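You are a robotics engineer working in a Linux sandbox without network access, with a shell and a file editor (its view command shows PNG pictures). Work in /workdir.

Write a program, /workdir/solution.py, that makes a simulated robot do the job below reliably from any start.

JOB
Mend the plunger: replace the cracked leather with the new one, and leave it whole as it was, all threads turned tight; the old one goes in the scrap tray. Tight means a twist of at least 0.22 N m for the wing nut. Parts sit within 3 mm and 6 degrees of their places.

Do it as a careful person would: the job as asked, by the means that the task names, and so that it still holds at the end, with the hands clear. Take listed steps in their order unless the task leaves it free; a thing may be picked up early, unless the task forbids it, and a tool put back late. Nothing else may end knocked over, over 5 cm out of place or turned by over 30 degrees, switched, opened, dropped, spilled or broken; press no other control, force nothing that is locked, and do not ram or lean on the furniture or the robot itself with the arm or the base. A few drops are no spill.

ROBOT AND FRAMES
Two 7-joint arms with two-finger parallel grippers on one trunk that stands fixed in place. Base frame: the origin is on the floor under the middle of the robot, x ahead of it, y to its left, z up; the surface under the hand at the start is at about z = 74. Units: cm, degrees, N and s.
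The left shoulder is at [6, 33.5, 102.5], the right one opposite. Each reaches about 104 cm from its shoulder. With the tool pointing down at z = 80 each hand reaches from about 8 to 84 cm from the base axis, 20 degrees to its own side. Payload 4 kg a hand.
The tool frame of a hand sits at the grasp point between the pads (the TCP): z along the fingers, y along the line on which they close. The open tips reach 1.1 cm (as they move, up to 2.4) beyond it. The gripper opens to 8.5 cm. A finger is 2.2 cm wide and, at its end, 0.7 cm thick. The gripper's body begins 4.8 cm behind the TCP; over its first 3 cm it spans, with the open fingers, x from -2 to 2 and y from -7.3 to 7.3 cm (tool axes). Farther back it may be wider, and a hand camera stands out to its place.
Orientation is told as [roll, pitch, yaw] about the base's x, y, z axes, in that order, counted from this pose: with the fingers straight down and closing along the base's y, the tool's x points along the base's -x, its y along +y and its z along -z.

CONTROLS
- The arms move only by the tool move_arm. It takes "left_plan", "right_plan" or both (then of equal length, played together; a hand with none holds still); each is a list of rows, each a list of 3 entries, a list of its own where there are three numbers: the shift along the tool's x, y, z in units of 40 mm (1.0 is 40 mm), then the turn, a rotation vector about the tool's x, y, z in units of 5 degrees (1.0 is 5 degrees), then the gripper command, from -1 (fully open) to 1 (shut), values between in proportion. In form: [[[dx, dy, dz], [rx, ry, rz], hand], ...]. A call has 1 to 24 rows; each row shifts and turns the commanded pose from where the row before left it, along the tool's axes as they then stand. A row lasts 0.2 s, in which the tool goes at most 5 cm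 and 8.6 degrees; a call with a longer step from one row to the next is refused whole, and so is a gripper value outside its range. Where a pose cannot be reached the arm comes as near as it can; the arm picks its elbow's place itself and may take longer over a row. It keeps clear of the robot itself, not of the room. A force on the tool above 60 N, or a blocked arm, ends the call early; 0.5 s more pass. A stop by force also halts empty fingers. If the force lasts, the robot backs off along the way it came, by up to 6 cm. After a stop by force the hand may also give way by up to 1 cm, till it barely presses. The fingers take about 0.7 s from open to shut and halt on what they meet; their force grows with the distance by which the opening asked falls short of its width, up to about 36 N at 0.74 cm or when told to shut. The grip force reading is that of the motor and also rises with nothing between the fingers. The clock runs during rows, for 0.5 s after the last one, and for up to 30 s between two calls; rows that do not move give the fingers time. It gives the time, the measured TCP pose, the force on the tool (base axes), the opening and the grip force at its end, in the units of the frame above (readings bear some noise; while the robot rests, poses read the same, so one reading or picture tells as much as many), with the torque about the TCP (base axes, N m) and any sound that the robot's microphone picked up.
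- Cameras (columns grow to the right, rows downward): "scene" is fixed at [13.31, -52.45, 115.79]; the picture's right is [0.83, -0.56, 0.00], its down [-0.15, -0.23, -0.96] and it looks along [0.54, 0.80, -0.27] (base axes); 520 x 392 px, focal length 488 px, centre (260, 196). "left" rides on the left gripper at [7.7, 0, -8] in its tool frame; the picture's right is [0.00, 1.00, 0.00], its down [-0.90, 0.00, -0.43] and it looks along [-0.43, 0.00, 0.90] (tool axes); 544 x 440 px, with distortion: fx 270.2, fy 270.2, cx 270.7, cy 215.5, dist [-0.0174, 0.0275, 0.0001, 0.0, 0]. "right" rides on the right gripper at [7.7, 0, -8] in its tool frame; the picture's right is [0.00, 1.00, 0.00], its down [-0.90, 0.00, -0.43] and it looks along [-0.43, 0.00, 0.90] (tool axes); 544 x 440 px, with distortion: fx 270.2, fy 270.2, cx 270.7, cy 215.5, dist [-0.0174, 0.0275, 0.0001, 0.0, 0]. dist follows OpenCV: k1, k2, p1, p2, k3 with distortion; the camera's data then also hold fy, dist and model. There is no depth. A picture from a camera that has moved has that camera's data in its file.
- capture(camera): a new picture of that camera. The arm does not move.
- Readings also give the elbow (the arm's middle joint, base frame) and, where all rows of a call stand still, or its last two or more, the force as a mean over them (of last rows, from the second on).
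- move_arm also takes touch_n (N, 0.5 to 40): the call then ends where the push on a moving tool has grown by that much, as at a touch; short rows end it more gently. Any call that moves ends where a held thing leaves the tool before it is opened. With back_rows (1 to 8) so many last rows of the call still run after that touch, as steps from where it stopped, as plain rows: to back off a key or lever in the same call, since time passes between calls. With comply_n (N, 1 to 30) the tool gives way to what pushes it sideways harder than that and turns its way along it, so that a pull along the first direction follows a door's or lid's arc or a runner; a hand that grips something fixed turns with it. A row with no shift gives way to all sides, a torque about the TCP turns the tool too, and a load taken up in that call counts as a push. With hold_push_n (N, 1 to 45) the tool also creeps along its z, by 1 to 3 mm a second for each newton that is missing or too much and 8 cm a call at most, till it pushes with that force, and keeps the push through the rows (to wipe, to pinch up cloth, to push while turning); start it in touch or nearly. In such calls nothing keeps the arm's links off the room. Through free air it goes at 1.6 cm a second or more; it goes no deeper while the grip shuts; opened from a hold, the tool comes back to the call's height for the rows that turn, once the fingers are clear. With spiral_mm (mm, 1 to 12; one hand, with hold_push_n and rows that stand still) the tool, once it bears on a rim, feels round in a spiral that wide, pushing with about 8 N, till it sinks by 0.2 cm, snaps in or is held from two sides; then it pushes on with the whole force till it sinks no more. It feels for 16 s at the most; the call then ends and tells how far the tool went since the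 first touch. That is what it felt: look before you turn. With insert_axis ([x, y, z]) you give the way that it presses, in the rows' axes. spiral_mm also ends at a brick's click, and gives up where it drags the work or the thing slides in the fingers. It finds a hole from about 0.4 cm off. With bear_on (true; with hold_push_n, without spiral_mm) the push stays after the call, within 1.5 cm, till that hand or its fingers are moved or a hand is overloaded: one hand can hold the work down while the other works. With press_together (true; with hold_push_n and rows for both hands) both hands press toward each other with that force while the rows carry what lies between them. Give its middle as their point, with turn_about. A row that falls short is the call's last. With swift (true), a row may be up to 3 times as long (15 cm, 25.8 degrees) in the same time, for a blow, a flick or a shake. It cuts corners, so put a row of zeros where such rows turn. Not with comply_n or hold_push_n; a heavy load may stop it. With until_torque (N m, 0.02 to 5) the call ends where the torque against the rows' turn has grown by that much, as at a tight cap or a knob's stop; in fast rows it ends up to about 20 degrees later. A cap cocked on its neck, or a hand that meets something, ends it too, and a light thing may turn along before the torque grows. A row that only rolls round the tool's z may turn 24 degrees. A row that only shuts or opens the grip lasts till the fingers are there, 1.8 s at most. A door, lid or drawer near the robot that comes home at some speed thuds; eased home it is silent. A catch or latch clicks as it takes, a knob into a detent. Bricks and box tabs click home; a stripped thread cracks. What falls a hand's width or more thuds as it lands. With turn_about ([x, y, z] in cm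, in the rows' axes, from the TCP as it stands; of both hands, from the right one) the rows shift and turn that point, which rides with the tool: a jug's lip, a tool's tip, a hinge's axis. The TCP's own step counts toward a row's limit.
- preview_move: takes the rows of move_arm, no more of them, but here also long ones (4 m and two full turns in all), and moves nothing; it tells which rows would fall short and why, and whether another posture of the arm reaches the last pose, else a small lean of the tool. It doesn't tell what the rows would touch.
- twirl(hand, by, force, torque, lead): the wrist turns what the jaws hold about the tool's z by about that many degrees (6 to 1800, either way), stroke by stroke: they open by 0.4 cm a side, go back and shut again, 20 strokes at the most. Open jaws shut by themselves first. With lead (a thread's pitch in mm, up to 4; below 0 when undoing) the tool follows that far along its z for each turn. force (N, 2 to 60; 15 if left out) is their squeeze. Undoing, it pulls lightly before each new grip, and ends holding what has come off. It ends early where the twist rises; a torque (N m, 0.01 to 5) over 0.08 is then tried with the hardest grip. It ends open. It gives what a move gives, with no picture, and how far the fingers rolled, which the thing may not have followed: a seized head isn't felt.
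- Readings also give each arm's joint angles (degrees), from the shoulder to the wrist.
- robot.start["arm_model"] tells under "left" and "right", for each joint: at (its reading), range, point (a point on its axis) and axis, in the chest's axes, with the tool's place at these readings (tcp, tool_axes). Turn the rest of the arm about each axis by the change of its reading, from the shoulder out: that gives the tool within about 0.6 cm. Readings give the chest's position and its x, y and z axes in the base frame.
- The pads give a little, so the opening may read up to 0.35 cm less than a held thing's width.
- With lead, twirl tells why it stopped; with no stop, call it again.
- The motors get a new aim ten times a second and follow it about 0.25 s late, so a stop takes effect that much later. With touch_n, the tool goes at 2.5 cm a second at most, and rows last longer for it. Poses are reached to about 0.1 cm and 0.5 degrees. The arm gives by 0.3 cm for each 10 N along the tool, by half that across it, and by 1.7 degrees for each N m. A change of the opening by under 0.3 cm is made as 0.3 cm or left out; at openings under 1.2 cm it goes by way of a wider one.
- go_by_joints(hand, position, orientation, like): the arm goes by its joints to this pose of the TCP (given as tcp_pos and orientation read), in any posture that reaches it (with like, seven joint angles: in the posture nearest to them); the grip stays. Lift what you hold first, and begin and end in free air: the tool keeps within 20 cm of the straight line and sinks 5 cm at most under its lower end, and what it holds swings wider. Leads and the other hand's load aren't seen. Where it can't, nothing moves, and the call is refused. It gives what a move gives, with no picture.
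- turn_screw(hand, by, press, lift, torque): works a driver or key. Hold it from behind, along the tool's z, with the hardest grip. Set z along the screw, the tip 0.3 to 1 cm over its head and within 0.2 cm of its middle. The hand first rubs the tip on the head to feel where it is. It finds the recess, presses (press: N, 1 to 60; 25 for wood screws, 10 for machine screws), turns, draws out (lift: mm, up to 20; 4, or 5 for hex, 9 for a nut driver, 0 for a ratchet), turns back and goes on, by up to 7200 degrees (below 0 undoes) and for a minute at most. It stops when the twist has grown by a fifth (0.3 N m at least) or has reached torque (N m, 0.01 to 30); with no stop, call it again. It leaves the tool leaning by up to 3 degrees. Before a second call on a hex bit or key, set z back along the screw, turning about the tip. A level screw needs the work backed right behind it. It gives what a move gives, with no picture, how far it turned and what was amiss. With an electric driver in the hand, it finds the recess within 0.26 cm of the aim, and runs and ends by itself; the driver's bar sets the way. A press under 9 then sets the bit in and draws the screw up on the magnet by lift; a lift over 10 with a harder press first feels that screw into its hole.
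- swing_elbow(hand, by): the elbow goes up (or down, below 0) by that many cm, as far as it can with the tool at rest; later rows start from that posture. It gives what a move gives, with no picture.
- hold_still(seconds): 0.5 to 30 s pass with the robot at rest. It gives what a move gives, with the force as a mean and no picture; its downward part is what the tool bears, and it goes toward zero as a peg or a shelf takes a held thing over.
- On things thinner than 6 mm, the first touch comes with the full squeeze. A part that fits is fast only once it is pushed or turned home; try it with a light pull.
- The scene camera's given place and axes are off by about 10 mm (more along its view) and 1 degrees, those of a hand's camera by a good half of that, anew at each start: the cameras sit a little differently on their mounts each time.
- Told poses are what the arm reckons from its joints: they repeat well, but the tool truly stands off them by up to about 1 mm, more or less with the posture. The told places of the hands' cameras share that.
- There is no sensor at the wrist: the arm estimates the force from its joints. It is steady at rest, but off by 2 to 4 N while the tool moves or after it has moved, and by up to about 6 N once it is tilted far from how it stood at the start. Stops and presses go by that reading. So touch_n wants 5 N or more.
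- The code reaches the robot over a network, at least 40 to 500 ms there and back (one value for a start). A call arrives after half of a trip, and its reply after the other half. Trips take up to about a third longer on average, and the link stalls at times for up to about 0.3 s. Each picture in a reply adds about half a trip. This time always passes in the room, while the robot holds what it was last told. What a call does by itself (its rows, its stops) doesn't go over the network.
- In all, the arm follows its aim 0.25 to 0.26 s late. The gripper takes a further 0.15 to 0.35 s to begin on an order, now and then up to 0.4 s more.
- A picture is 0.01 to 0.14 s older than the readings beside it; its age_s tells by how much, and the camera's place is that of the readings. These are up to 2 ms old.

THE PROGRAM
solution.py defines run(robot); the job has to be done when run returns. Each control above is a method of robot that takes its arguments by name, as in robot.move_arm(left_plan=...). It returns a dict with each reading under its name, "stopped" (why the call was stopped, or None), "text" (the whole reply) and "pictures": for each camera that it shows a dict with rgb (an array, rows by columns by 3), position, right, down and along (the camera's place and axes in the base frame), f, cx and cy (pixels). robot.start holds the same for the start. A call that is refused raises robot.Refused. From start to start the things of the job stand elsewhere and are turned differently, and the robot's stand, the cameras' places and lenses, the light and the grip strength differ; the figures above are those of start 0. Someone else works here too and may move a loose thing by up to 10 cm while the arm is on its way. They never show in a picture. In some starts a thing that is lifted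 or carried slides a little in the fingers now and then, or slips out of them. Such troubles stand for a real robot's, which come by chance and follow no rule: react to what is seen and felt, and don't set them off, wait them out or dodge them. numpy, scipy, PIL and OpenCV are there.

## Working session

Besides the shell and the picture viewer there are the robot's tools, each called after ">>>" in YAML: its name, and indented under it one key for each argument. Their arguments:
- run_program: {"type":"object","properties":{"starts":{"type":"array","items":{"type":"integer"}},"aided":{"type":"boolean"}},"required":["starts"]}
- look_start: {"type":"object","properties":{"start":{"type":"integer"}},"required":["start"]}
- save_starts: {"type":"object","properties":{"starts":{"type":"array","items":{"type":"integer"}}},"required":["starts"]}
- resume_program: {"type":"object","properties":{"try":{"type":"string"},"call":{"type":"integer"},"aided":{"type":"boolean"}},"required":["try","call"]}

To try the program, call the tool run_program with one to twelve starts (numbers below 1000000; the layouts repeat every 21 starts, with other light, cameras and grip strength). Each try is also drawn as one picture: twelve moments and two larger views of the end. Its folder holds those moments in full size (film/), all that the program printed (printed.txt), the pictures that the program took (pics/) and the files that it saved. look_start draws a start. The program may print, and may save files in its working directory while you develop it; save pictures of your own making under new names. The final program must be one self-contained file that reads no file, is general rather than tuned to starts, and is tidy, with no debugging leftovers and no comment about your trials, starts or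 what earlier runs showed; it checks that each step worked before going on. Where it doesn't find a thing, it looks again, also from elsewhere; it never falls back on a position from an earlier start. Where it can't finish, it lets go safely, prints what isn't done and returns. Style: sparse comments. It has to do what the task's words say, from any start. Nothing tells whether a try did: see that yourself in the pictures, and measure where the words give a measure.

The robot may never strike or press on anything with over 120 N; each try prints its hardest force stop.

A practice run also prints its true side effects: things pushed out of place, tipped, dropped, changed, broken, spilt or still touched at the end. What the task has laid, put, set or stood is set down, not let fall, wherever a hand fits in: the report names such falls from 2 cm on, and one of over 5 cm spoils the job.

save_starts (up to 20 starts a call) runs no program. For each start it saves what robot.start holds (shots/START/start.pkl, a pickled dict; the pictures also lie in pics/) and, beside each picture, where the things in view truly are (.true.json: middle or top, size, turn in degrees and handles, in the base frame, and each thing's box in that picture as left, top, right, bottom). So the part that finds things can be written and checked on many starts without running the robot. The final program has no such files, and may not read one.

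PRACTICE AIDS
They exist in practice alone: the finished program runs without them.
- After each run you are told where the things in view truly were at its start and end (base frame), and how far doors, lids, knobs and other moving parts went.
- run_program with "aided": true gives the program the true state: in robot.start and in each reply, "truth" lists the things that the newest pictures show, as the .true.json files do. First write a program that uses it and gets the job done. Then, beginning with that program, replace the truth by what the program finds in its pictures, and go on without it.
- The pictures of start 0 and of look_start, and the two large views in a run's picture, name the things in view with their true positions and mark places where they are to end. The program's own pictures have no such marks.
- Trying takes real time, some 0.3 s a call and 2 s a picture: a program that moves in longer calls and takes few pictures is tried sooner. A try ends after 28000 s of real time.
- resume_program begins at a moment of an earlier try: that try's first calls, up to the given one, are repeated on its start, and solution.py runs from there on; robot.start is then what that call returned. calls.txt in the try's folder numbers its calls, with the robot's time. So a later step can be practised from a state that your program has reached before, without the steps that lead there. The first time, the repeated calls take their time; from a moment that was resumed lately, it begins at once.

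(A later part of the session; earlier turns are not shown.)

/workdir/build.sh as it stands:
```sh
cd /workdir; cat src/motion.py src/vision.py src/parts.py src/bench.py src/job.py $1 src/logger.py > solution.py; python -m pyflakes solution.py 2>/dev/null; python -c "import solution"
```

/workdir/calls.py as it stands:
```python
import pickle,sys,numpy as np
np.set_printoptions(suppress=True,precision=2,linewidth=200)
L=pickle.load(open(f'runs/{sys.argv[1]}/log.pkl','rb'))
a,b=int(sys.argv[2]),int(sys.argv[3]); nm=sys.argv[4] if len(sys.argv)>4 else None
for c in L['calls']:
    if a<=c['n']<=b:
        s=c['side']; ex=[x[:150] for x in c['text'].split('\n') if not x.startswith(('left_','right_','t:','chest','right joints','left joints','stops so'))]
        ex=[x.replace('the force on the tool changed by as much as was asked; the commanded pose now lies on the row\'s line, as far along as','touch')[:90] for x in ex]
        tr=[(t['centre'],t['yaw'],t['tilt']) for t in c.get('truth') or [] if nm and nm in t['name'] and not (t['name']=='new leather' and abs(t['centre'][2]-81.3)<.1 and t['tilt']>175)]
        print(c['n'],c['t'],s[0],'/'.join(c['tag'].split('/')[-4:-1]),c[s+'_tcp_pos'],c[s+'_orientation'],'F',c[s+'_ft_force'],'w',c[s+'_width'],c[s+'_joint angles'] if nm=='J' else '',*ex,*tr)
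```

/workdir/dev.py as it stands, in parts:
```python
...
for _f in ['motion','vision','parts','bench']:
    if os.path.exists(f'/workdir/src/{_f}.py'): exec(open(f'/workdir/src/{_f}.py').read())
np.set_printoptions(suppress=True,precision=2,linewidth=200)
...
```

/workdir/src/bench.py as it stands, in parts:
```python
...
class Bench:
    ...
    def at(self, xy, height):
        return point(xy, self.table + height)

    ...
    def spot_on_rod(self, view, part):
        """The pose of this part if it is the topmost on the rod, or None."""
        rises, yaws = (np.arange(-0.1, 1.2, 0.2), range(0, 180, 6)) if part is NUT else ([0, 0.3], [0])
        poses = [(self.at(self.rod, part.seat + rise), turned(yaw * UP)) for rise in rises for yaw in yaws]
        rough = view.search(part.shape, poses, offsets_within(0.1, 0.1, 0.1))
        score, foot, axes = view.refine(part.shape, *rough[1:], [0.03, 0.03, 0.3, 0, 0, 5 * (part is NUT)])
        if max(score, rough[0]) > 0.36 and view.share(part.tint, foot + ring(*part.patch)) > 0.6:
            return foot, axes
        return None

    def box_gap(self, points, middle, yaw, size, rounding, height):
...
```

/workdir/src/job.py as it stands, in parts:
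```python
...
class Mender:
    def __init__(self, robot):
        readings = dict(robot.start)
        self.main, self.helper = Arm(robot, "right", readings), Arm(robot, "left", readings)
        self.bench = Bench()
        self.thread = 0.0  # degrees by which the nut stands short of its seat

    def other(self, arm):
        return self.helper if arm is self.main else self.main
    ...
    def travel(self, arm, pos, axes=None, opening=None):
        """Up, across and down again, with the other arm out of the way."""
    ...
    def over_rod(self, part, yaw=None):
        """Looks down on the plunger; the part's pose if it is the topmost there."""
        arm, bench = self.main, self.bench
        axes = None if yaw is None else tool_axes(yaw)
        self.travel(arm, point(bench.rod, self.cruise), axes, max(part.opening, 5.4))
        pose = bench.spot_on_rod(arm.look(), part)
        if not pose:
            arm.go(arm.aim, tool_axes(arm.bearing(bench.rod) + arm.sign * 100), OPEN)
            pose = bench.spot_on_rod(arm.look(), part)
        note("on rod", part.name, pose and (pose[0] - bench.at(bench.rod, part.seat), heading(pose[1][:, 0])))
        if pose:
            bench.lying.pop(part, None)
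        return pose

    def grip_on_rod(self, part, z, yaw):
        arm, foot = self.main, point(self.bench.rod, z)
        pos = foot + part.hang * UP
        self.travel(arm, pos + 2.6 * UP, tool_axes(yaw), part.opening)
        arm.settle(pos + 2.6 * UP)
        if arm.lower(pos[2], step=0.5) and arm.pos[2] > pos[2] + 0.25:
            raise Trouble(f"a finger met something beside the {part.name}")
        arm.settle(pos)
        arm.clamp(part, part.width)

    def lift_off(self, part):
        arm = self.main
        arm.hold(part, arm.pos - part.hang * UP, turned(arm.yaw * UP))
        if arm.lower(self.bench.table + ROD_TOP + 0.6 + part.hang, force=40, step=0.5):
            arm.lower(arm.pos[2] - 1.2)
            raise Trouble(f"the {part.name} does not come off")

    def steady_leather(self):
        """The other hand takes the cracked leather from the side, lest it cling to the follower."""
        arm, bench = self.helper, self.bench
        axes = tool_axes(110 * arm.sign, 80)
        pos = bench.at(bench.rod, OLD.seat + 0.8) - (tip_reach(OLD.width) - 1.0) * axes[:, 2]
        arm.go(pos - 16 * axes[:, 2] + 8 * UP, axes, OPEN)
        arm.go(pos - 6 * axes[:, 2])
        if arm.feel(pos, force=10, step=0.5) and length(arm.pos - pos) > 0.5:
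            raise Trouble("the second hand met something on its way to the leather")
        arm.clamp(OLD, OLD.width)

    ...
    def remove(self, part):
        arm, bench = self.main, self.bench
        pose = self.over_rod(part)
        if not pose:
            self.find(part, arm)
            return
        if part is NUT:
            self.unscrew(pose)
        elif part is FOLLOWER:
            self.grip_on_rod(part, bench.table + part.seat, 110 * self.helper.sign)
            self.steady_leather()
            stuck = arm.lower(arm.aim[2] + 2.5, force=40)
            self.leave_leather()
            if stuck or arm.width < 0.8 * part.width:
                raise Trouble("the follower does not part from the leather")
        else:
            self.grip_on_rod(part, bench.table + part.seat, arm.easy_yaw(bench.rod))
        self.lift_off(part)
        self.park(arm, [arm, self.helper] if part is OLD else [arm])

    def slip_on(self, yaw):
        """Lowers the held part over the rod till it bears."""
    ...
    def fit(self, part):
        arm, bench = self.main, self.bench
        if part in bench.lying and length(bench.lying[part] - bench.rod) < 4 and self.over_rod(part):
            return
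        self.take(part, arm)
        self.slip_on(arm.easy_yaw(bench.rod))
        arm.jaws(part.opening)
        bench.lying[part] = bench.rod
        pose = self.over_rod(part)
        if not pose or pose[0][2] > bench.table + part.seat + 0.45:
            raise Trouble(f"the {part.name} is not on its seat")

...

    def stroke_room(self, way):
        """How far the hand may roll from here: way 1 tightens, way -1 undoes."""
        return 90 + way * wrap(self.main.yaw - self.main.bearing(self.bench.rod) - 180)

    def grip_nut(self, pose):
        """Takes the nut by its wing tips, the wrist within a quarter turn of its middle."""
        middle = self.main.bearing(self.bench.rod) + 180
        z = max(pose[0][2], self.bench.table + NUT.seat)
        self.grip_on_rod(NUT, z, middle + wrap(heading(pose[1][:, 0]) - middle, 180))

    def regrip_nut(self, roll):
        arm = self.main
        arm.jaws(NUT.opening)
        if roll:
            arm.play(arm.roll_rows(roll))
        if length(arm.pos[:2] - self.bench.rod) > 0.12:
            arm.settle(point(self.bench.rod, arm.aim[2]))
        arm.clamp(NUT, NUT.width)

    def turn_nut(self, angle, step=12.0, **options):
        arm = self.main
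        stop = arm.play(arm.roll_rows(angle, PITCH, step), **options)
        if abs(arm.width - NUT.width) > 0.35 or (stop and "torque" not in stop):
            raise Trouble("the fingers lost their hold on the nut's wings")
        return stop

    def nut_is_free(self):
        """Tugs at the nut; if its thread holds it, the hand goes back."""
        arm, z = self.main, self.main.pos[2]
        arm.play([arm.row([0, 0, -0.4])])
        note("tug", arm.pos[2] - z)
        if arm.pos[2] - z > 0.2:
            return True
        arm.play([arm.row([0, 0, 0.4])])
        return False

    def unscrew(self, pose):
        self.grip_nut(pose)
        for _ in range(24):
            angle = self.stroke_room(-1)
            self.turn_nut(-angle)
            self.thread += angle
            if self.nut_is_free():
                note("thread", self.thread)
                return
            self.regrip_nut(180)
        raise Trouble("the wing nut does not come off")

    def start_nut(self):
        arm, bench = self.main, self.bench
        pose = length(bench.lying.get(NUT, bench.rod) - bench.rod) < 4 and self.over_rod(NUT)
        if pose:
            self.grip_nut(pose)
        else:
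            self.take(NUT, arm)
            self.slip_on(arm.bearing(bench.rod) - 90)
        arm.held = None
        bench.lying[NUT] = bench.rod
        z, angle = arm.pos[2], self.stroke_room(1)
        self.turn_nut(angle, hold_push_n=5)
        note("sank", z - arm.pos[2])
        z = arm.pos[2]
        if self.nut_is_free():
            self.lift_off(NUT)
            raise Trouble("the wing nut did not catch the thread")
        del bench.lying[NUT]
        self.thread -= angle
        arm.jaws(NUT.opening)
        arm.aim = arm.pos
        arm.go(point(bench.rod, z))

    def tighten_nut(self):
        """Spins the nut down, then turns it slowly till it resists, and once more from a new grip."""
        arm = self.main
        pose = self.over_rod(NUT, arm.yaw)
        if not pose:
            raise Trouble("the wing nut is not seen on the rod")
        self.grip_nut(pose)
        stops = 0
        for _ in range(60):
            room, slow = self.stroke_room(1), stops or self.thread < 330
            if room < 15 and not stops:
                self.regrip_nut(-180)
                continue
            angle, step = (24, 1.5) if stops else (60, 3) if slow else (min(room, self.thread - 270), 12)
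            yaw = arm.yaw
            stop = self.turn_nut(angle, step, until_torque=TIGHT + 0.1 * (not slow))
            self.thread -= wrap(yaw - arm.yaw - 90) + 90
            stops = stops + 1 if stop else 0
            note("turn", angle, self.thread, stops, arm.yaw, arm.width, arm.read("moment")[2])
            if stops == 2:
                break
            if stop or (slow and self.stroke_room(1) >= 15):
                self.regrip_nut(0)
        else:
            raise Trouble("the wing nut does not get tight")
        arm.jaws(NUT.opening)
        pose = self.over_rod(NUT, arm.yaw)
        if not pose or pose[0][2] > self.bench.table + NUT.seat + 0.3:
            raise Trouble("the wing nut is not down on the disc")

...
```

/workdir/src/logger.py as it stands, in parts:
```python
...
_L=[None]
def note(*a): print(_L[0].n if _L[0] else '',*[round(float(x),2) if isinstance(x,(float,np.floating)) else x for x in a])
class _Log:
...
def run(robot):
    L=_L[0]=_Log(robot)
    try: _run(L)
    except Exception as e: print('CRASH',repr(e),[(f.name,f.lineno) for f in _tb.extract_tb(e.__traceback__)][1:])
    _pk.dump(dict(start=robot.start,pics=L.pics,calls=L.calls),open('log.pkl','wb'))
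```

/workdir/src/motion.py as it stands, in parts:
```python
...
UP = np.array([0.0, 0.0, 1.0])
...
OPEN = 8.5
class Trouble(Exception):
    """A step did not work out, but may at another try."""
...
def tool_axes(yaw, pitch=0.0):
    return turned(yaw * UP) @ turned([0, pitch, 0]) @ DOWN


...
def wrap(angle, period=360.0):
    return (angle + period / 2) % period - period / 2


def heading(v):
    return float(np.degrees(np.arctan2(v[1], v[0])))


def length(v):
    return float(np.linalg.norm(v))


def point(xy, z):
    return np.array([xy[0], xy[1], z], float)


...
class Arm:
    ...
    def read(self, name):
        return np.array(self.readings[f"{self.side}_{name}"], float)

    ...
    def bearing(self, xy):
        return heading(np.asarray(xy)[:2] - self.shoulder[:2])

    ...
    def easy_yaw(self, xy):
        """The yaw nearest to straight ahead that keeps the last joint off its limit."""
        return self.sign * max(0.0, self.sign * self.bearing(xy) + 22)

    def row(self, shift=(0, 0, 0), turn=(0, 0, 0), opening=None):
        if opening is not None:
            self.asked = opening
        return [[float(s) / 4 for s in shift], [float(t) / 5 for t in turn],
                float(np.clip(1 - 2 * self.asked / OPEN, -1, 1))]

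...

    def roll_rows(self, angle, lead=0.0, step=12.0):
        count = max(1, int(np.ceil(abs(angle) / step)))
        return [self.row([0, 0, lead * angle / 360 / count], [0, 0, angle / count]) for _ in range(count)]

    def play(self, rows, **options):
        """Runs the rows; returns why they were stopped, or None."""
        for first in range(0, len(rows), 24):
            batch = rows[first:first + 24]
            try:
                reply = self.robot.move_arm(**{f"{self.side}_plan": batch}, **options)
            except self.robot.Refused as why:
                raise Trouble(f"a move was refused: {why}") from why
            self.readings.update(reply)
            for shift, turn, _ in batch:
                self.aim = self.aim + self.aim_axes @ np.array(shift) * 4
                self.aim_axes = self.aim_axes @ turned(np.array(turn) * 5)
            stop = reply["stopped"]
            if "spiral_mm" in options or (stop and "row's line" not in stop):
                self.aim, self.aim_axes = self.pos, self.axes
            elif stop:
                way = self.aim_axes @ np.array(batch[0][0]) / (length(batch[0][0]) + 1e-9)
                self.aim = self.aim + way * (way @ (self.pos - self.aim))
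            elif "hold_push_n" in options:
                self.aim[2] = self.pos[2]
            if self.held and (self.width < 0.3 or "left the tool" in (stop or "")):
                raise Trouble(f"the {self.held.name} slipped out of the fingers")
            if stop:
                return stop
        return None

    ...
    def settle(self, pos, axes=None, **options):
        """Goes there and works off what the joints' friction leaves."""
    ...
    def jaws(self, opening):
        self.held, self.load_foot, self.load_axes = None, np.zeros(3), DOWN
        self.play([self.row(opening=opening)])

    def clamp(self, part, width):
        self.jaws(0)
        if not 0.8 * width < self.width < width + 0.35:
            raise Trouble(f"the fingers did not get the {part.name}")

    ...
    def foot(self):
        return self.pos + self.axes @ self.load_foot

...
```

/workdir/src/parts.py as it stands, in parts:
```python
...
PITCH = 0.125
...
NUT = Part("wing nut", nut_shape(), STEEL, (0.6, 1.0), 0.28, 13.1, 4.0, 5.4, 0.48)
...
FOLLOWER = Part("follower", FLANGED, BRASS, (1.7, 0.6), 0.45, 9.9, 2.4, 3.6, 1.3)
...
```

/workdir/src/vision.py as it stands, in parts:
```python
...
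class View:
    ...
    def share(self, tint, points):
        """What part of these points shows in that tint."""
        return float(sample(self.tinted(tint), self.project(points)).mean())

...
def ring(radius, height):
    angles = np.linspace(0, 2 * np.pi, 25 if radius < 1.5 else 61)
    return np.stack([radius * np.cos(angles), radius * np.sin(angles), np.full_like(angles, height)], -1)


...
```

```bash
cd /workdir && head -36 runs/021_start0/printed.txt | cut -c1-150; head -8 runs/021_start6/printed.txt; python calls.py 021_start0 131 139 nylon | cut -c1-260;  python calls.py 021_start0 222 242 follower | cut -c1-230; python calls.py 021_start6 326 350 wing | cut -c1-250
```

```text
0 STEP find the plunger 0.0
8 STEP feel the table 13.0
12 table 73.99
13 STEP measure the plunger 23.6
23 rod [58.01  5.02] [ 0.56 -0.21  0.34 -0.55 -0.58 -0.33]
23 STEP find the scrap tray 38.9
30 mount [ 0.05  0.54 -0.43 -0.12 -0.62  0.63]
30 tray [58.68 31.92] 0.0
30 STEP take off the wing nut 53.3
33 on rod wing nut (array([ 0.1 , -0.01, -0.09]), -0.07208885236030928)
41 tug 0.0
47 tug 0.0
53 tug 0.0
59 tug 0.0
65 tug 0.0
71 tug 0.0
77 tug 0.01
83 tug 0.01
89 tug 0.0
95 tug 0.0
101 tug 0.0
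107 tug 0.0
113 tug 0.48
113 thread 2286.69
118 grip wing nut 0.01 0.43 [-0.13 -0.01 -0.8 ] [-0.37 -0.02 -0.48] -1.0
118 bare 1.0
120 down wing nut 0.06
122 STEP take off the guide disc 260.4
124 on rod guide disc (array([-0.01, -0.01, -0.04]), -1.786531455383639e-10)
Setback: the guide disc slipped out of the fingers.
137 on rod guide disc None
139 STEP take off the follower 285.0
141 on rod follower (array([ 0.09,  0.01, -0.1 ]), -2.850827316434916e-11)
164 grip follower 0.7 0.7 [-0.04 -0.   -0.01] [-0.03  0.   -0.02] -0.82
164 bare 1.0
166 down follower 0.03
0 STEP find the plunger 0.0
8 STEP feel the table 11.4
12 table 73.96
13 STEP measure the plunger 20.9
23 rod [58.01 -4.99] [ 0.53  0.26 -0.04 -0.55 -0.34  0.47]
23 STEP find the scrap tray 34.1
30 mount [-0.58  0.4   0.16  0.02 -0.45  0.19]
30 tray [58.58 21.74] 0.0
131 273.4 r travel/rise/go [58.01, 5.02, 92.56] [0.1, -0.1, 0.2] F [0.2, -1.3, 2.0] w 5.21  ([57.9, 5.1, 90.8], -90.0, 0)
132 275.2 r park/travel/go [39.82, 2.84, 92.55] [0.3, -0.5, -0.3] F [-0.1, -0.8, 1.5] w 3.56  heard: thud stopped in row 6 (right hand): the held thing left the tool; the commanded pose is now the ([46.4, 3.2, 74.4], -102.0, 0)
133 276.8 r attempt/let_go/jaws [39.81, 2.86, 92.58] [0.3, -0.4, -0.3] F [0.3, -0.7, 1.4] w 4.89  ([46.4, 3.2, 74.4], -102.0, 0)
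134 279.0 r over_rod/travel/go [57.95, 4.97, 92.55] [0.1, 0.0, -0.2] F [0.3, -1.5, 1.0] w 6.8  ([46.4, 3.2, 74.4], -102.0, 0)
136 281.9 r remove/over_rod/go [57.95, 5.02, 92.54] [0.0, 0.1, -63.3] F [-0.1, -0.6, 1.0] w 8.48  ([46.4, 3.2, 74.4], -102.0, 0)
138 285.0 r view_from/travel/go [39.8, 2.84, 92.59] [-0.2, 0.0, 0.2] F [0.3, -0.4, 2.3] w 8.48  ([46.4, 3.2, 74.4], -102.0, 0)
222 443.7 r pick/lower/feel [33.94, 1.93, 77.7] [0.0, 0.0, 0.2] F [1.3, -2.2, 3.0] w 3.59  ([33.9, 1.9, 75.1], 160.0, 0)
223 444.9 r pick/settle/go [33.94, 1.93, 77.71] [0.0, 0.0, 0.2] F [1.1, -2.2, 2.9] w 3.59  ([33.9, 1.9, 75.1], 160.0, 0)
224 446.2 r pick/clamp/jaws [33.94, 1.93, 77.72] [0.0, 0.0, 0.2] F [1.3, -2.1, 3.1] w 2.4  ([33.9, 1.9, 75.1], 160.0, 0)
225 447.9 r travel/rise/go [33.98, 1.89, 92.01] [0.1, -0.1, 0.2] F [0.4, -0.3, 3.4] w 0.0  stopped in row 5 (right hand): the held thing left the tool; the commanded pose is now the ([33.8, 1.5, 75.1], 172.0, 0)
226 449.1 r let_go/rise/go [33.94, 1.87, 92.59] [0.0, 0.0, 0.2] F [0.5, -0.4, 3.1] w 0.0  ([33.8, 1.5, 75.1], 172.0, 0)
227 450.8 r view_from/travel/go [33.93, 1.87, 92.56] [0.0, 0.0, 0.2] F [0.6, -0.4, 3.2] w 8.53  ([33.8, 1.5, 75.1], 172.0, 0)
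229 453.1 r pick/travel/go [33.7, 1.49, 81.71] [0.0, 0.0, 0.2] F [0.9, -0.8, 2.7] w 6.05  ([33.8, 1.5, 75.1], 172.0, 0)
231 455.2 r pick/settle/go [33.81, 1.52, 80.36] [0.0, 0.0, -0.3] F [1.1, -1.0, 1.8] w 3.65  ([33.8, 1.5, 75.1], 172.0, 0)
232 456.4 r pick/settle/go [33.81, 1.52, 80.35] [0.0, 0.0, -0.3] F [1.1, -1.1, 1.8] w 3.65  ([33.8, 1.5, 75.1], 172.0, 0)
233 457.6 r pick/settle/go [33.9, 1.46, 80.21] [0.0, 0.0, 0.2] F [0.8, -0.8, 2.1] w 3.65  ([33.8, 1.5, 75.1], 172.0, 0)
234 459.5 r pick/lower/feel [33.94, 1.5, 77.69] [0.0, 0.0, 0.2] F [0.4, -1.5, 2.7] w 3.65  ([33.8, 1.5, 75.1], 172.0, 0)
235 460.7 r pick/settle/go [33.94, 1.5, 77.73] [0.0, 0.0, 0.2] F [0.4, -1.5, 2.6] w 3.65  ([33.8, 1.5, 75.1], 172.0, 0)
236 461.9 r pick/settle/go [33.83, 1.47, 77.75] [0.0, 0.0, 0.2] F [0.7, -1.2, 2.4] w 3.65  ([33.8, 1.5, 75.1], 172.0, 0)
237 463.5 r pick/clamp/jaws [33.84, 1.47, 77.75] [0.1, 0.0, 0.2] F [0.6, -1.3, 2.4] w 2.35  ([33.8, 1.5, 75.2], 172.0, 0)
238 464.9 r travel/rise/go [33.84, 1.37, 86.74] [0.1, 0.0, 0.2] F [-0.6, -0.7, 1.3] w 0.0  stopped in row 4 (right hand): the held thing left the tool; the commanded pose is now the ([34.1, 1.7, 75.1], 172.0, 0)
239 466.3 r let_go/rise/go [33.8, 1.43, 92.54] [0.1, 0.0, 0.2] F [0.8, -2.0, 1.3] w 0.0  ([34.1, 1.7, 75.1], 172.0, 0)
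240 467.9 r view_from/travel/go [33.86, 1.39, 92.51] [0.1, 0.0, 0.2] F [0.5, -2.0, 1.4] w 8.53  ([34.1, 1.7, 75.1], 172.0, 0)
242 470.2 r pick/travel/go [34.04, 1.73, 81.69] [0.0, 0.0, 0.2] F [-0.2, -1.0, 3.5] w 6.05  ([34.1, 1.7, 75.1], 172.0, 0)
326 609.0 r attempt/tighten_nut/regrip_nut [57.99, -4.99, 90.59] [0.2, 0.1, -61.2] F [0.7, 0.4, -0.2] w 5.41  ([58.0, -5.0, 88.2], 25.0, 0)
327 610.2 r regrip_nut/clamp/jaws [58.02, -4.96, 90.61] [0.2, 0.1, -61.0] F [0.4, 0.6, 1.0] w 4.0  ([58.0, -5.0, 88.2], 25.0, 0)
328 612.5 r attempt/tighten_nut/turn_nut [58.02, -4.94, 90.61] [0.2, 0.1, -78.4] F [0.8, 0.8, 0.5] w 4.0  stopped in row 7 (right hand): the torque grew by the amount asked; the commanded pose is  ([58.0, -5.0, 88.2], 13.0, 0)
329 613.7 r tighten_nut/regrip_nut/jaws [58.03, -4.94, 90.61] [0.2, 0.1, -77.8] F [0.7, 0.6, 0.4] w 5.41  ([58.0, -5.0, 88.2], 13.0, 0)
330 615.6 r regrip_nut/clamp/jaws [58.02, -4.94, 90.62] [0.1, 0.1, -77.8] F [1.1, 0.7, 0.7] w 4.0  ([58.0, -5.0, 88.2], 13.0, 0)
331 620.6 r attempt/tighten_nut/turn_nut [58.03, -4.96, 90.64] [0.1, 0.2, -101.8] F [0.8, 0.2, 0.1] w 3.89  ([58.0, -5.0, 88.2], 8.0, 0)
332 622.0 r tighten_nut/regrip_nut/jaws [58.03, -4.96, 90.64] [0.1, 0.3, -101.9] F [0.1, 0.2, -0.2] w 5.45  ([58.0, -5.0, 88.2], 8.0, 0)
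333 623.7 r regrip_nut/clamp/jaws [58.04, -4.96, 90.64] [0.1, 0.3, -102.1] F [0.1, 0.3, 0.8] w 3.89  ([58.0, -5.0, 88.2], 8.0, 0)
334 625.8 r attempt/tighten_nut/turn_nut [58.03, -4.99, 90.64] [0.1, 0.4, -125.8] F [1.8, -0.5, 0.0] w 0.39  stopped in row 9 (right hand): the held thing left the tool; the commanded pose is now the ([58.0, -5.0, 88.2], 54.0, 0)
335 627.0 r attempt/let_go/jaws [58.03, -4.99, 90.64] [0.1, 0.4, -125.8] F [1.6, 0.2, -0.5] w 1.68  ([58.0, -5.0, 88.2], 54.0, 0)
336 628.0 r let_go/rise/go [58.01, -4.99, 92.57] [0.2, 0.4, -125.8] F [0.7, 1.7, 0.8] w 1.68  ([58.0, -5.0, 88.2], 54.0, 0)
337 629.5 r over_rod/travel/go [58.0, -4.99, 92.55] [0.1, -0.1, -125.8] F [0.1, 1.5, 0.4] w 5.41  ([58.0, -5.0, 88.2], 54.0, 0)
339 632.2 r tighten_nut/over_rod/go [58.03, -5.05, 92.52] [0.0, 0.0, -71.3] F [0.7, -0.2, 0.0] w 8.49  ([58.0, -5.0, 88.2], 54.0, 0)
341 637.3 r grip_on_rod/travel/go [58.03, -5.02, 92.55] [0.0, -0.1, 144.2] F [-0.5, -0.5, -0.7] w 5.41  ([58.0, -5.0, 88.2], 54.0, 0)
342 638.3 r grip_on_rod/settle/go [58.03, -5.01, 92.57] [0.0, -0.1, 144.3] F [-0.5, -0.5, -0.7] w 5.41  ([58.0, -5.0, 88.2], 54.0, 0)
343 640.1 r grip_on_rod/lower/feel [58.0, -4.95, 89.97] [0.0, -0.1, 144.3] F [0.2, 0.6, -0.7] w 5.41  ([58.0, -5.0, 88.2], 54.0, 0)
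344 641.1 r grip_on_rod/settle/go [58.02, -4.95, 90.01] [0.0, -0.1, 144.3] F [0.1, 0.6, -0.6] w 5.41  ([58.0, -5.0, 88.2], 54.0, 0)
345 642.8 r grip_on_rod/clamp/jaws [58.0, -4.97, 90.03] [0.1, -0.1, 144.3] F [-0.6, 0.2, 1.9] w 4.0  ([58.0, -5.0, 88.2], 54.0, 0)
346 646.9 r attempt/tighten_nut/turn_nut [58.02, -4.94, 90.02] [0.0, -0.1, 101.5] F [-0.7, 0.4, 0.7] w 4.0  stopped in row 16 (right hand): the torque grew by the amount asked; the commanded pose is ([58.0, -5.0, 88.2], 13.0, 0)
347 648.1 r tighten_nut/regrip_nut/jaws [58.01, -4.94, 90.02] [0.0, -0.1, 101.6] F [0.3, 0.3, -0.2] w 5.45  ([58.0, -5.0, 88.2], 13.0, 0)
348 650.0 r regrip_nut/clamp/jaws [58.02, -4.94, 90.04] [0.0, -0.1, 101.6] F [-0.4, 0.0, -0.2] w 4.0  ([58.0, -5.0, 88.2], 13.0, 0)
349 651.4 r attempt/tighten_nut/turn_nut [58.02, -4.94, 90.03] [0.0, -0.1, 98.9] F [1.3, 0.5, 0.5] w 4.0  stopped in row 3 (right hand): the torque grew by the amount asked; the commanded pose is  ([58.0, -5.0, 88.2], 10.0, 0)
350 652.6 r attempt/tighten_nut/jaws [58.02, -4.94, 90.03] [0.1, -0.1, 99.5] F [0.2, 0.2, 0.3] w 5.45  ([58.0, -5.0, 88.2], 10.0, 0)
```

```bash
cd /workdir && cat > ed.py <<'EOF'
def ed(f,*pairs):
    p='/workdir/src/'+f+'.py'; s=open(p).read()
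    for a,b in zip(pairs[::2],pairs[1::2]):
        if isinstance(a,tuple):
            i=s.index(a[0]); j=s.index(a[1],i+1); s=s[:i]+b+s[j:]
        else:
            assert s.count(a)==1,(s.count(a),a); s=s.replace(a,b)
    open(p,'w').write(s)
EOF
python - <<'EOF'
from ed import ed
ed('motion',('    def roll_rows','    def play'),'''    def roll_rows(self, angle, step=12.0):
        count = max(1, int(np.ceil(abs(angle) / step)))
        return [self.row(turn=[0, 0, angle / count])] * count

''')
ed('bench','''        if max(score, rough[0]) > 0.36 and view.share(part.tint, foot + ring(*part.patch)) > 0.6:
            return foot, axes
''','''        if max(score, rough[0]) > 0.36 and view.share(part.tint, foot + ring(*part.patch)) > 0.6:
            sight = foot - view.eye
            return foot + sight * ((self.rod - foot[:2]) @ sight[:2]) / (sight[:2] @ sight[:2]), axes
''')
ed('job',
"self.travel(arm, point(bench.rod, self.cruise), axes, max(part.opening, 5.4))","self.travel(arm, point(bench.rod, self.cruise), axes, OPEN)",
"heading(pose[1][:, 0])))\n        if pose:","round(heading(pose[1][:, 0]))))\n        if pose:",
"short of its seat\n","short of its seat\n        self.wing_yaw = 0.0\n",
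('    def stroke_room','    def nut_is_free'),'''    def stroke_room(self, way):
        """How far the hand may roll from here: way 1 tightens, way -1 undoes."""
        return 90 + way * wrap(self.main.yaw - self.main.bearing(self.bench.rod) - 180)

    def wrist_middle(self, yaw, bias=0):
        """Of yaw and its opposite, the one that leaves the wrist nearer to the middle of its range."""
        middle = self.main.bearing(self.bench.rod) + 180 + bias
        return middle + wrap(yaw - middle, 180)

    def grip_nut(self, pose):
        self.grip_on_rod(NUT, self.nut_foot[2], self.wrist_middle(heading(pose[1][:, 0])))

    @property
    def nut_foot(self):
        return self.bench.at(self.bench.rod, NUT.seat + np.clip(PITCH * self.thread / 360, 0, 0.85))

    def regrip_nut(self, roll):
        arm, pos = self.main, self.nut_foot + NUT.hang * UP
        arm.jaws(NUT.opening)
        if roll:
            arm.play(arm.roll_rows(roll))
        if length(arm.pos - pos) > 0.15:
            arm.aim[2] = arm.pos[2]
            arm.settle(pos)
        arm.clamp(NUT, NUT.width)

    def turn_nut(self, angle, step=12.0, **options):
        arm, yaw = self.main, self.main.yaw
        stop = arm.play(arm.roll_rows(angle, step), **options)
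        self.thread -= angle + wrap(yaw - arm.yaw - angle / 2) - angle / 2
        if abs(arm.width - NUT.width) > 0.35 or (stop and "torque" not in stop):
            raise Trouble("the fingers lost their hold on the nut's wings")
        return stop

''',
"        self.grip_nut(pose)\n        for _ in range(24):","        if not self.thread:\n            self.wing_yaw = heading(pose[1][:, 0])\n        self.grip_nut(pose)\n        for _ in range(24):",
"""            angle = self.stroke_room(-1)
            self.turn_nut(-angle)
            self.thread += angle
""","            self.turn_nut(-self.stroke_room(-1))\n",
"self.slip_on(arm.bearing(bench.rod) - 90)","self.slip_on(self.wrist_middle(self.wing_yaw + 22, 60))",
('        z, angle = arm.pos[2], self.stroke_room(1)','    def tighten_nut'),'''        thread = self.thread
        self.turn_nut(max(120, self.stroke_room(1)), hold_push_n=5)
        if self.nut_is_free():
            self.thread = thread
            self.lift_off(NUT)
            raise Trouble("the wing nut did not catch the thread")
        del bench.lying[NUT]
        arm.jaws(NUT.opening)

''',
"""                self.regrip_nut(-180)""","                self.regrip_nut(room - 180)",
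"            yaw = arm.yaw\n","",
"            self.thread -= wrap(yaw - arm.yaw - 90) + 90\n","",
"arm.width, arm.read(\"moment\")[2])","arm.width, arm.pos[2])",
"self.grip_on_rod(part, bench.table + part.seat, 110 * self.helper.sign)","self.grip_on_rod(part, bench.table + part.seat, self.rod_yaw(part))",
"self.grip_on_rod(part, bench.table + part.seat, arm.easy_yaw(bench.rod))","self.grip_on_rod(part, bench.table + part.seat, self.rod_yaw(part))",
"self.slip_on(arm.easy_yaw(bench.rod))","self.slip_on(self.rod_yaw(part))",
"axes = tool_axes(110 * arm.sign, 80)","axes = tool_axes(self.rod_yaw(FOLLOWER), 80)",
"    def grip_on_rod(",'''    def rod_yaw(self, part):
        """The hand's yaw for this part; for the follower its camera points away from the other hand."""
        return 110 * self.helper.sign if part is FOLLOWER else self.main.easy_yaw(self.bench.rod)

    def grip_on_rod(''',
'        note("tug", arm.pos[2] - z)\n','',
'            note("turn", angle','            slow and note("turn", angle')
ed('job',"self.thread -= angle + wrap(yaw - arm.yaw - angle / 2) - angle / 2","self.thread -= angle / 2 + wrap(yaw - arm.yaw - angle / 2)")
ed('logger',"def note(*a): print(_L[0].n if _L[0] else '',*[round(float(x),2) if isinstance(x,(float,np.floating)) else x for x in a])",
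"""_N=[]; _print=print
def note(*a): _N.append(' '.join(map(str,[_L[0].n if _L[0] else '',*[round(float(x),2) if isinstance(x,(float,np.floating)) else x for x in a]])))
def print(*a): note('!!',*a); _print(_L[0].n if _L[0] else '',*a)""",
"    _pk.dump(","    open('notes.txt','w').write('\\n'.join(_N)+'\\n')\n    _pk.dump(")
EOF
sh build.sh
```

```text
(no output)
```

>>> run_program:
  starts: [1,2,4,7,8,9,10,12,15,17,18,19]
  aided: true

```text
start 1: the program ran to its end; ended at 725 s after 402 calls; force stops 0; side effects: none; picture: runs/022_start1/film.png
truly, at the start (base frame, cm): new leather middle [58.0, -10.0, 81.3], turned -90.0 degrees; plunger spacer middle [58.0, -10.0, 82.8], turned -90.0 degrees; new leather middle [62.3, -22.9, 74.8], turned 67.0 degrees; plunger follower middle [58.0, -10.0, 85.0], turned -90.0 degrees; nylon guide disc middle [58.0, -10.0, 86.6], turned -90.0 degrees; wing nut middle [58.0, -10.0, 88.2], turned -90.0 degrees; cracked leather middle [58.0, -10.0, 84.3], turned -90.0 degrees; scrap top [59.0, 17.0, 74.4], turned -90.0 degrees; scrap tray middle [59.0, 17.0, 75.2], turned -90.0 degrees
truly, at the end (base frame, cm): new leather middle [58.0, -9.9, 81.3], turned -90.0 degrees; plunger spacer middle [58.0, -9.9, 82.8], turned -90.0 degrees; new leather middle [58.0, -10.0, 84.3], turned 78.0 degrees; plunger follower middle [58.0, -10.0, 85.0], turned -90.0 degrees; nylon guide disc middle [58.0, -10.0, 86.6], turned -90.0 degrees; wing nut middle [58.0, -10.0, 88.2], turned -95.0 degrees; cracked leather middle [58.9, 17.0, 75.2], turned -85.0 degrees; scrap top [59.0, 17.0, 74.4], turned -90.0 degrees; scrap tray middle [59.0, 17.0, 75.2], turned -90.0 degrees
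338 Setback: the fingers lost their hold on the nut's wings.
354 Setback: the fingers lost their hold on the nut's wings.
401 The plunger is mended and the cracked leather is in the scrap tray.

start 2: the program ran to its end; ended at 881 s after 381 calls; force stops 0; side effects: none; picture: runs/022_start2/film.png
truly, at the start (base frame, cm): new leather middle [68.0, -10.0, 81.3], turned -90.0 degrees; plunger spacer middle [68.0, -10.0, 82.8], turned -90.0 degrees; new leather middle [63.4, -33.5, 74.8], turned -40.0 degrees; plunger follower middle [68.0, -10.0, 85.0], turned -90.0 degrees; nylon guide disc middle [68.0, -10.0, 86.6], turned -90.0 degrees; wing nut middle [68.0, -10.0, 88.2], turned -90.0 degrees; cracked leather middle [68.0, -10.0, 84.3], turned -90.0 degrees; scrap top [69.0, 17.0, 74.4], turned -90.0 degrees; scrap tray middle [69.0, 17.0, 75.2], turned -90.0 degrees
truly, at the end (base frame, cm): new leather middle [68.0, -10.0, 81.3], turned -90.0 degrees; plunger spacer middle [68.0, -10.0, 82.8], turned -90.0 degrees; new leather middle [68.0, -10.0, 84.3], turned -15.0 degrees; plunger follower middle [68.0, -10.0, 85.0], turned -90.0 degrees; nylon guide disc middle [68.1, -9.9, 86.6], turned -90.0 degrees; wing nut middle [68.0, -10.0, 88.2], turned -152.0 degrees; cracked leather middle [68.9, 17.1, 75.2], turned -81.0 degrees; scrap top [69.0, 17.0, 74.4], turned -90.0 degrees
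339 Setback: the fingers lost their hold on the nut's wings.
380 The plunger is mended and the cracked leather is in the scrap tray.

start 4: the program ran to its end; ended at 809 s after 478 calls; force stops 0; side effects: none; picture: runs/022_start4/film.png
truly, at the start (base frame, cm): new leather middle [58.0, 5.0, 81.3], turned -90.0 degrees; plunger spacer middle [58.0, 5.0, 82.8], turned -90.0 degrees; new leather middle [60.7, -16.7, 74.8], turned -82.0 degrees; plunger follower middle [58.0, 5.0, 85.0], turned -90.0 degrees; nylon guide disc middle [58.0, 5.0, 86.6], turned -90.0 degrees; wing nut middle [58.0, 5.0, 88.2], turned -90.0 degrees; cracked leather middle [58.0, 5.0, 84.3], turned -90.0 degrees; scrap top [59.0, 32.0, 74.4], turned -90.0 degrees; scrap tray middle [59.0, 32.0, 75.2], turned -90.0 degrees
truly, at the end (base frame, cm): new leather middle [58.0, 5.0, 81.3], turned -90.0 degrees; plunger spacer middle [58.0, 5.0, 82.8], turned -90.0 degrees; new leather middle [58.0, 5.0, 84.3], turned -80.0 degrees; plunger follower middle [58.0, 5.0, 85.0], turned -82.0 degrees; nylon guide disc middle [58.0, 5.1, 86.6], turned -96.0 degrees; wing nut middle [58.0, 5.0, 88.2], turned -106.0 degrees; cracked leather middle [36.0, 12.0, 74.8], turned -89.0 degrees; scrap top [59.0, 32.0, 74.4], turned -90.0 degrees; scrap tray middle [59.0, 32.0, 75.2], turned -90.0 degrees
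167 Setback: the follower slipped out of the fingers.
335 Setback: the fingers did not get the wing nut.
381 Setback: the cracked leather does not stay put.
405 Setback: the cracked leather does not stay put.
429 Setback: the cracked leather does not stay put.
453 Setback: the cracked leather does not stay put.
477 Setback: the cracked leather does not stay put.
477 Giving up, as it went wrong too often. Not done: put the cracked leather in the scrap tray.

start 7: the program ran to its end; ended at 663 s after 415 calls; force stops 0; side effects: none; picture: runs/022_start7/film.png
truly, at the start (base frame, cm): new leather middle [58.0, -10.0, 81.3], turned -90.0 degrees; plunger spacer middle [58.0, -10.0, 82.8], turned -90.0 degrees; new leather middle [71.5, -9.9, 74.8], turned -33.0 degrees; plunger follower middle [58.0, -10.0, 85.0], turned -90.0 degrees; nylon guide disc middle [58.0, -10.0, 86.6], turned -90.0 degrees; wing nut middle [58.0, -10.0, 88.2], turned -90.0 degrees; cracked leather middle [58.0, -10.0, 84.3], turned -90.0 degrees; scrap top [59.0, 17.0, 74.4], turned -90.0 degrees; scrap tray middle [59.0, 17.0, 75.2], turned -90.0 degrees
truly, at the end (base frame, cm): new leather middle [58.0, -10.0, 81.3], turned -90.0 degrees; plunger spacer middle [58.0, -10.0, 82.8], turned -90.0 degrees; new leather middle [58.0, -10.0, 84.3], turned 14.0 degrees; plunger follower middle [58.0, -10.0, 85.0], turned -85.0 degrees; nylon guide disc middle [58.0, -10.0, 86.6], turned -89.0 degrees; wing nut middle [46.1, -8.5, 74.7], turned -133.0 degrees; cracked leather middle [44.1, 8.0, 74.8], turned -90.0 degrees; scrap top [59.0, 17.0, 74.4], turned -90.0 degrees; scrap tray middle [59.0, 17.0, 75.2], turned -90.0 degrees
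257 Setback: the wing nut slipped out of the fingers.
279 Setback: the fingers did not get the wing nut.
330 Setback: the wing nut does not stay put.
385 Setback: the wing nut does not stay put.
412 Setback: the fingers did not get the wing nut.
412 Giving up, as it went wrong too often. Not done: start the wing nut, tighten the wing nut, put the cracked leather in the scrap tray.

start 8: the program ran to its end; ended at 719 s after 366 calls; force stops 0; side effects: none; picture: runs/022_start8/film.png
truly, at the start (base frame, cm): new leather middle [68.0, -10.0, 81.3], turned -90.0 degrees; plunger spacer middle [68.0, -10.0, 82.8], turned -90.0 degrees; new leather middle [63.4, -22.3, 74.8], turned 84.0 degrees; plunger follower middle [68.0, -10.0, 85.0], turned -90.0 degrees; nylon guide disc middle [68.0, -10.0, 86.6], turned -90.0 degrees; wing nut middle [68.0, -10.0, 88.2], turned -90.0 degrees; cracked leather middle [68.0, -10.0, 84.3], turned -90.0 degrees; scrap top [69.0, 17.0, 74.4], turned -90.0 degrees
truly, at the end (base frame, cm): new leather middle [68.0, -10.0, 81.3], turned -90.0 degrees; plunger spacer middle [68.0, -10.0, 82.8], turned -90.0 degrees; new leather middle [68.0, -10.0, 84.3], turned 94.0 degrees; plunger follower middle [68.0, -10.0, 85.0], turned -90.0 degrees; nylon guide disc middle [68.0, -10.0, 86.6], turned -90.0 degrees; wing nut middle [68.0, -10.0, 88.2], turned -111.0 degrees; cracked leather middle [68.8, 17.0, 75.2], turned -81.0 degrees; scrap top [69.0, 17.0, 74.4], turned -90.0 degrees
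324 Setback: the fingers lost their hold on the nut's wings.
365 The plunger is mended and the cracked leather is in the scrap tray.

start 9: the program ran to its end; ended at 747 s after 363 calls; force stops 0; side effects: none; picture: runs/022_start9/film.png
truly, at the start (base frame, cm): new leather middle [63.0, 5.0, 81.3], turned -90.0 degrees; plunger spacer middle [63.0, 5.0, 82.8], turned -90.0 degrees; new leather middle [62.4, -10.8, 74.8], turned 99.0 degrees; plunger follower middle [63.0, 5.0, 85.0], turned -90.0 degrees; nylon guide disc middle [63.0, 5.0, 86.6], turned -90.0 degrees; wing nut middle [63.0, 5.0, 88.2], turned -90.0 degrees; cracked leather middle [63.0, 5.0, 84.3], turned -90.0 degrees; scrap top [64.0, 32.0, 74.4], turned -90.0 degrees
truly, at the end (base frame, cm): new leather middle [63.0, 5.0, 81.3], turned -90.0 degrees; plunger spacer middle [63.1, 5.0, 82.8], turned -90.0 degrees; new leather middle [63.0, 5.0, 84.3], turned 98.0 degrees; plunger follower middle [63.0, 5.0, 85.0], turned -86.0 degrees; nylon guide disc middle [62.9, 5.1, 86.6], turned -85.0 degrees; wing nut middle [63.0, 5.0, 88.2], turned -95.0 degrees; cracked leather middle [63.8, 32.1, 75.2], turned -65.0 degrees; scrap top [64.0, 32.0, 74.4], turned -90.0 degrees; scrap tray middle [64.0, 32.0, 75.2], turned -90.0 degrees
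362 The plunger is mended and the cracked leather is in the scrap tray.

start 10: the program ran to its end; ended at 846 s after 403 calls; force stops 0; side effects: none; picture: runs/022_start10/film.png
truly, at the start (base frame, cm): new leather middle [68.0, -5.0, 81.3], turned -90.0 degrees; plunger spacer middle [68.0, -5.0, 82.8], turned -90.0 degrees; new leather middle [65.3, -20.2, 74.8], turned 86.0 degrees; plunger follower middle [68.0, -5.0, 85.0], turned -90.0 degrees; nylon guide disc middle [68.0, -5.0, 86.6], turned -90.0 degrees; wing nut middle [68.0, -5.0, 88.2], turned -90.0 degrees; cracked leather middle [68.0, -5.0, 84.3], turned -90.0 degrees; scrap top [69.0, 22.0, 74.4], turned -90.0 degrees
truly, at the end (base frame, cm): new leather middle [68.0, -5.0, 81.3], turned -90.0 degrees; plunger spacer middle [68.0, -5.0, 82.8], turned -90.0 degrees; new leather middle [68.0, -5.0, 84.3], turned 95.0 degrees; plunger follower middle [68.0, -5.0, 85.0], turned 127.0 degrees; nylon guide disc middle [68.0, -5.0, 86.6], turned -90.0 degrees; wing nut middle [68.0, -5.0, 88.2], turned -83.0 degrees; cracked leather middle [68.9, 22.0, 75.2], turned -79.0 degrees; scrap top [69.0, 22.0, 74.4], turned -90.0 degrees
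168 Setback: the follower slipped out of the fingers.
354 Setback: the fingers lost their hold on the nut's wings.
402 The plunger is mended and the cracked leather is in the scrap tray.

start 12: the program ran to its end; ended at 568 s after 344 calls; force stops 0; side effects: pl guide is still touched; picture: runs/022_start12/film.png
truly, at the start (base frame, cm): new leather middle [58.0, -5.0, 81.3], turned -90.0 degrees; plunger spacer middle [58.0, -5.0, 82.8], turned -90.0 degrees; new leather middle [62.5, -15.2, 74.8], turned 151.0 degrees; plunger follower middle [58.0, -5.0, 85.0], turned -90.0 degrees; nylon guide disc middle [58.0, -5.0, 86.6], turned -90.0 degrees; wing nut middle [58.0, -5.0, 88.2], turned -90.0 degrees; cracked leather middle [58.0, -5.0, 84.3], turned -90.0 degrees; scrap top [59.0, 22.0, 74.4], turned -90.0 degrees; scrap tray middle [59.0, 22.0, 75.2], turned -90.0 degrees
truly, at the end (base frame, cm): new leather middle [58.0, -5.0, 81.3], turned -90.0 degrees; plunger spacer middle [58.0, -5.0, 82.8], turned -90.0 degrees; new leather middle [58.0, -5.0, 84.3], turned 115.0 degrees; plunger follower middle [58.0, -5.0, 85.0], turned -86.0 degrees; nylon guide disc middle [31.5, -18.0, 91.7], turned -59.0 degrees; wing nut middle [43.1, -4.6, 75.1], turned 95.0 degrees; cracked leather middle [41.8, -15.7, 74.8], turned -91.0 degrees; scrap tray middle [59.0, 22.0, 75.2], turned -90.0 degrees
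214 Setback: the new leather is not on its seat.
293 Setback: the guide disc slipped out of the fingers.
319 Setback: the guide disc has slid in the fingers.
332 Giving up, as there is no free place on the table. Not done: fit the guide disc, start the wing nut, tighten the wing nut, put the cracked leather in the scrap tray.
344 The hands could not be brought to rest.

start 15: the program ran to its end; ended at 745 s after 374 calls; force stops 0; side effects: none; picture: runs/022_start15/film.png
truly, at the start (base frame, cm): new leather middle [58.0, -5.0, 81.3], turned -90.0 degrees; plunger spacer middle [58.0, -5.0, 82.8], turned -90.0 degrees; new leather middle [70.8, -9.4, 74.8], turned 4.0 degrees; plunger follower middle [58.0, -5.0, 85.0], turned -90.0 degrees; nylon guide disc middle [58.0, -5.0, 86.6], turned -90.0 degrees; wing nut middle [58.0, -5.0, 88.2], turned -90.0 degrees; cracked leather middle [58.0, -5.0, 84.3], turned -90.0 degrees; scrap top [59.0, 22.0, 74.4], turned -90.0 degrees; scrap tray middle [59.0, 22.0, 75.2], turned -90.0 degrees
truly, at the end (base frame, cm): new leather middle [58.0, -5.0, 81.3], turned -90.0 degrees; plunger spacer middle [58.0, -5.0, 82.8], turned -90.0 degrees; new leather middle [58.0, -5.0, 84.3], turned 65.0 degrees; plunger follower middle [58.1, -5.0, 85.0], turned -118.0 degrees; nylon guide disc middle [58.0, -4.9, 86.6], turned -85.0 degrees; wing nut middle [58.0, -5.0, 88.2], turned -82.0 degrees; cracked leather middle [58.8, 22.0, 75.2], turned -79.0 degrees; scrap top [59.0, 22.0, 74.4], turned -90.0 degrees; scrap tray middle [59.0, 22.0, 75.2], turned -90.0 degrees
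165 Setback: the follower slipped out of the fingers.
373 The plunger is mended and the cracked leather is in the scrap tray.

start 17: the program ran to its end; ended at 810 s after 390 calls; force stops 0; side effects: none; picture: runs/022_start17/film.png
truly, at the start (base frame, cm): new leather middle [63.0, 0.0, 81.3], turned -90.0 degrees; plunger spacer middle [63.0, 0.0, 82.8], turned -90.0 degrees; new leather middle [66.0, -17.4, 74.8], turned -72.0 degrees; plunger follower middle [63.0, 0.0, 85.0], turned -90.0 degrees; nylon guide disc middle [63.0, 0.0, 86.6], turned -90.0 degrees; wing nut middle [63.0, 0.0, 88.2], turned -90.0 degrees; cracked leather middle [63.0, 0.0, 84.3], turned -90.0 degrees; scrap top [64.0, 27.0, 74.4], turned -90.0 degrees; scrap tray middle [64.0, 27.0, 75.2], turned -90.0 degrees
truly, at the end (base frame, cm): new leather middle [63.0, 0.1, 81.3], turned -93.0 degrees; plunger spacer middle [63.0, 0.1, 82.8], turned -93.0 degrees; new leather middle [63.0, 0.0, 84.3], turned -69.0 degrees; plunger follower middle [63.1, 0.0, 85.0], turned -85.0 degrees; nylon guide disc middle [63.0, 0.0, 86.6], turned -97.0 degrees; wing nut middle [63.0, 0.0, 88.2], turned -93.0 degrees; cracked leather middle [63.9, 26.9, 75.2], turned -75.0 degrees; scrap top [64.0, 27.0, 74.4], turned -90.0 degrees; scrap tray middle [64.0, 27.0, 75.2], turned -90.0 degrees
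143 Setback: the guide disc slipped out of the fingers.
347 Setback: the fingers lost their hold on the nut's wings.
389 The plunger is mended and the cracked leather is in the scrap tray.

start 18: the program ran to its end; ended at 757 s after 402 calls; force stops 0; side effects: none; picture: runs/022_start18/film.png
truly, at the start (base frame, cm): new leather middle [58.0, -15.0, 81.3], turned -90.0 degrees; plunger spacer middle [58.0, -15.0, 82.8], turned -90.0 degrees; new leather middle [59.0, -35.8, 74.8], turned 27.0 degrees; plunger follower middle [58.0, -15.0, 85.0], turned -90.0 degrees; nylon guide disc middle [58.0, -15.0, 86.6], turned -90.0 degrees; wing nut middle [58.0, -15.0, 88.2], turned -90.0 degrees; cracked leather middle [58.0, -15.0, 84.3], turned -90.0 degrees; scrap top [59.0, 12.0, 74.4], turned -90.0 degrees; scrap tray middle [59.0, 12.0, 75.2], turned -90.0 degrees
truly, at the end (base frame, cm): new leather middle [58.0, -15.0, 81.3], turned -90.0 degrees; plunger spacer middle [58.0, -15.0, 82.8], turned -90.0 degrees; new leather middle [58.0, -15.0, 84.3], turned 48.0 degrees; plunger follower middle [58.0, -15.0, 85.0], turned -87.0 degrees; nylon guide disc middle [58.0, -15.0, 86.6], turned -90.0 degrees; wing nut middle [58.0, -15.0, 88.2], turned -85.0 degrees; cracked leather middle [58.8, 11.8, 75.2], turned -86.0 degrees; scrap top [59.0, 12.0, 74.4], turned -90.0 degrees
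342 Setback: the fingers lost their hold on the nut's wings.
358 Setback: the fingers lost their hold on the nut's wings.
401 The plunger is mended and the cracked leather is in the scrap tray.

start 19: the program ran to its end; ended at 884 s after 522 calls; force stops 0; side effects: none; picture: runs/022_start19/film.png
truly, at the start (base frame, cm): new leather middle [58.0, 5.0, 81.3], turned -90.0 degrees; plunger spacer middle [58.0, 5.0, 82.8], turned -90.0 degrees; new leather middle [41.2, 3.0, 74.8], turned 174.0 degrees; plunger follower middle [58.0, 5.0, 85.0], turned -90.0 degrees; nylon guide disc middle [58.0, 5.0, 86.6], turned -90.0 degrees; wing nut middle [58.0, 5.0, 88.2], turned -90.0 degrees; cracked leather middle [58.0, 5.0, 84.3], turned -90.0 degrees; scrap top [59.0, 32.0, 74.4], turned -90.0 degrees; scrap tray middle [59.0, 32.0, 75.2], turned -90.0 degrees
truly, at the end (base frame, cm): new leather middle [58.0, 5.0, 81.3], turned -90.0 degrees; plunger spacer middle [58.0, 5.0, 82.8], turned -90.0 degrees; new leather middle [58.0, 5.0, 84.3], turned 174.0 degrees; plunger follower middle [58.0, 5.0, 85.0], turned -90.0 degrees; nylon guide disc middle [57.9, 5.1, 86.6], turned -90.0 degrees; wing nut middle [58.0, 5.0, 88.2], turned -92.0 degrees; cracked leather middle [59.1, 32.0, 75.2], turned -70.0 degrees; scrap top [59.0, 32.0, 74.4], turned -90.0 degrees; scrap tray middle [59.0, 32.0, 75.2], turned -90.0 degrees
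364 Setback: the fingers lost their hold on the nut's wings.
382 Setback: the fingers did not get the wing nut.
428 Setback: the cracked leather does not stay put.
452 Setback: the cracked leather does not stay put.
476 Setback: the cracked leather does not stay put.
500 Setback: the cracked leather does not stay put.
521 The plunger is mended and the cracked leather is in the scrap tray.
```

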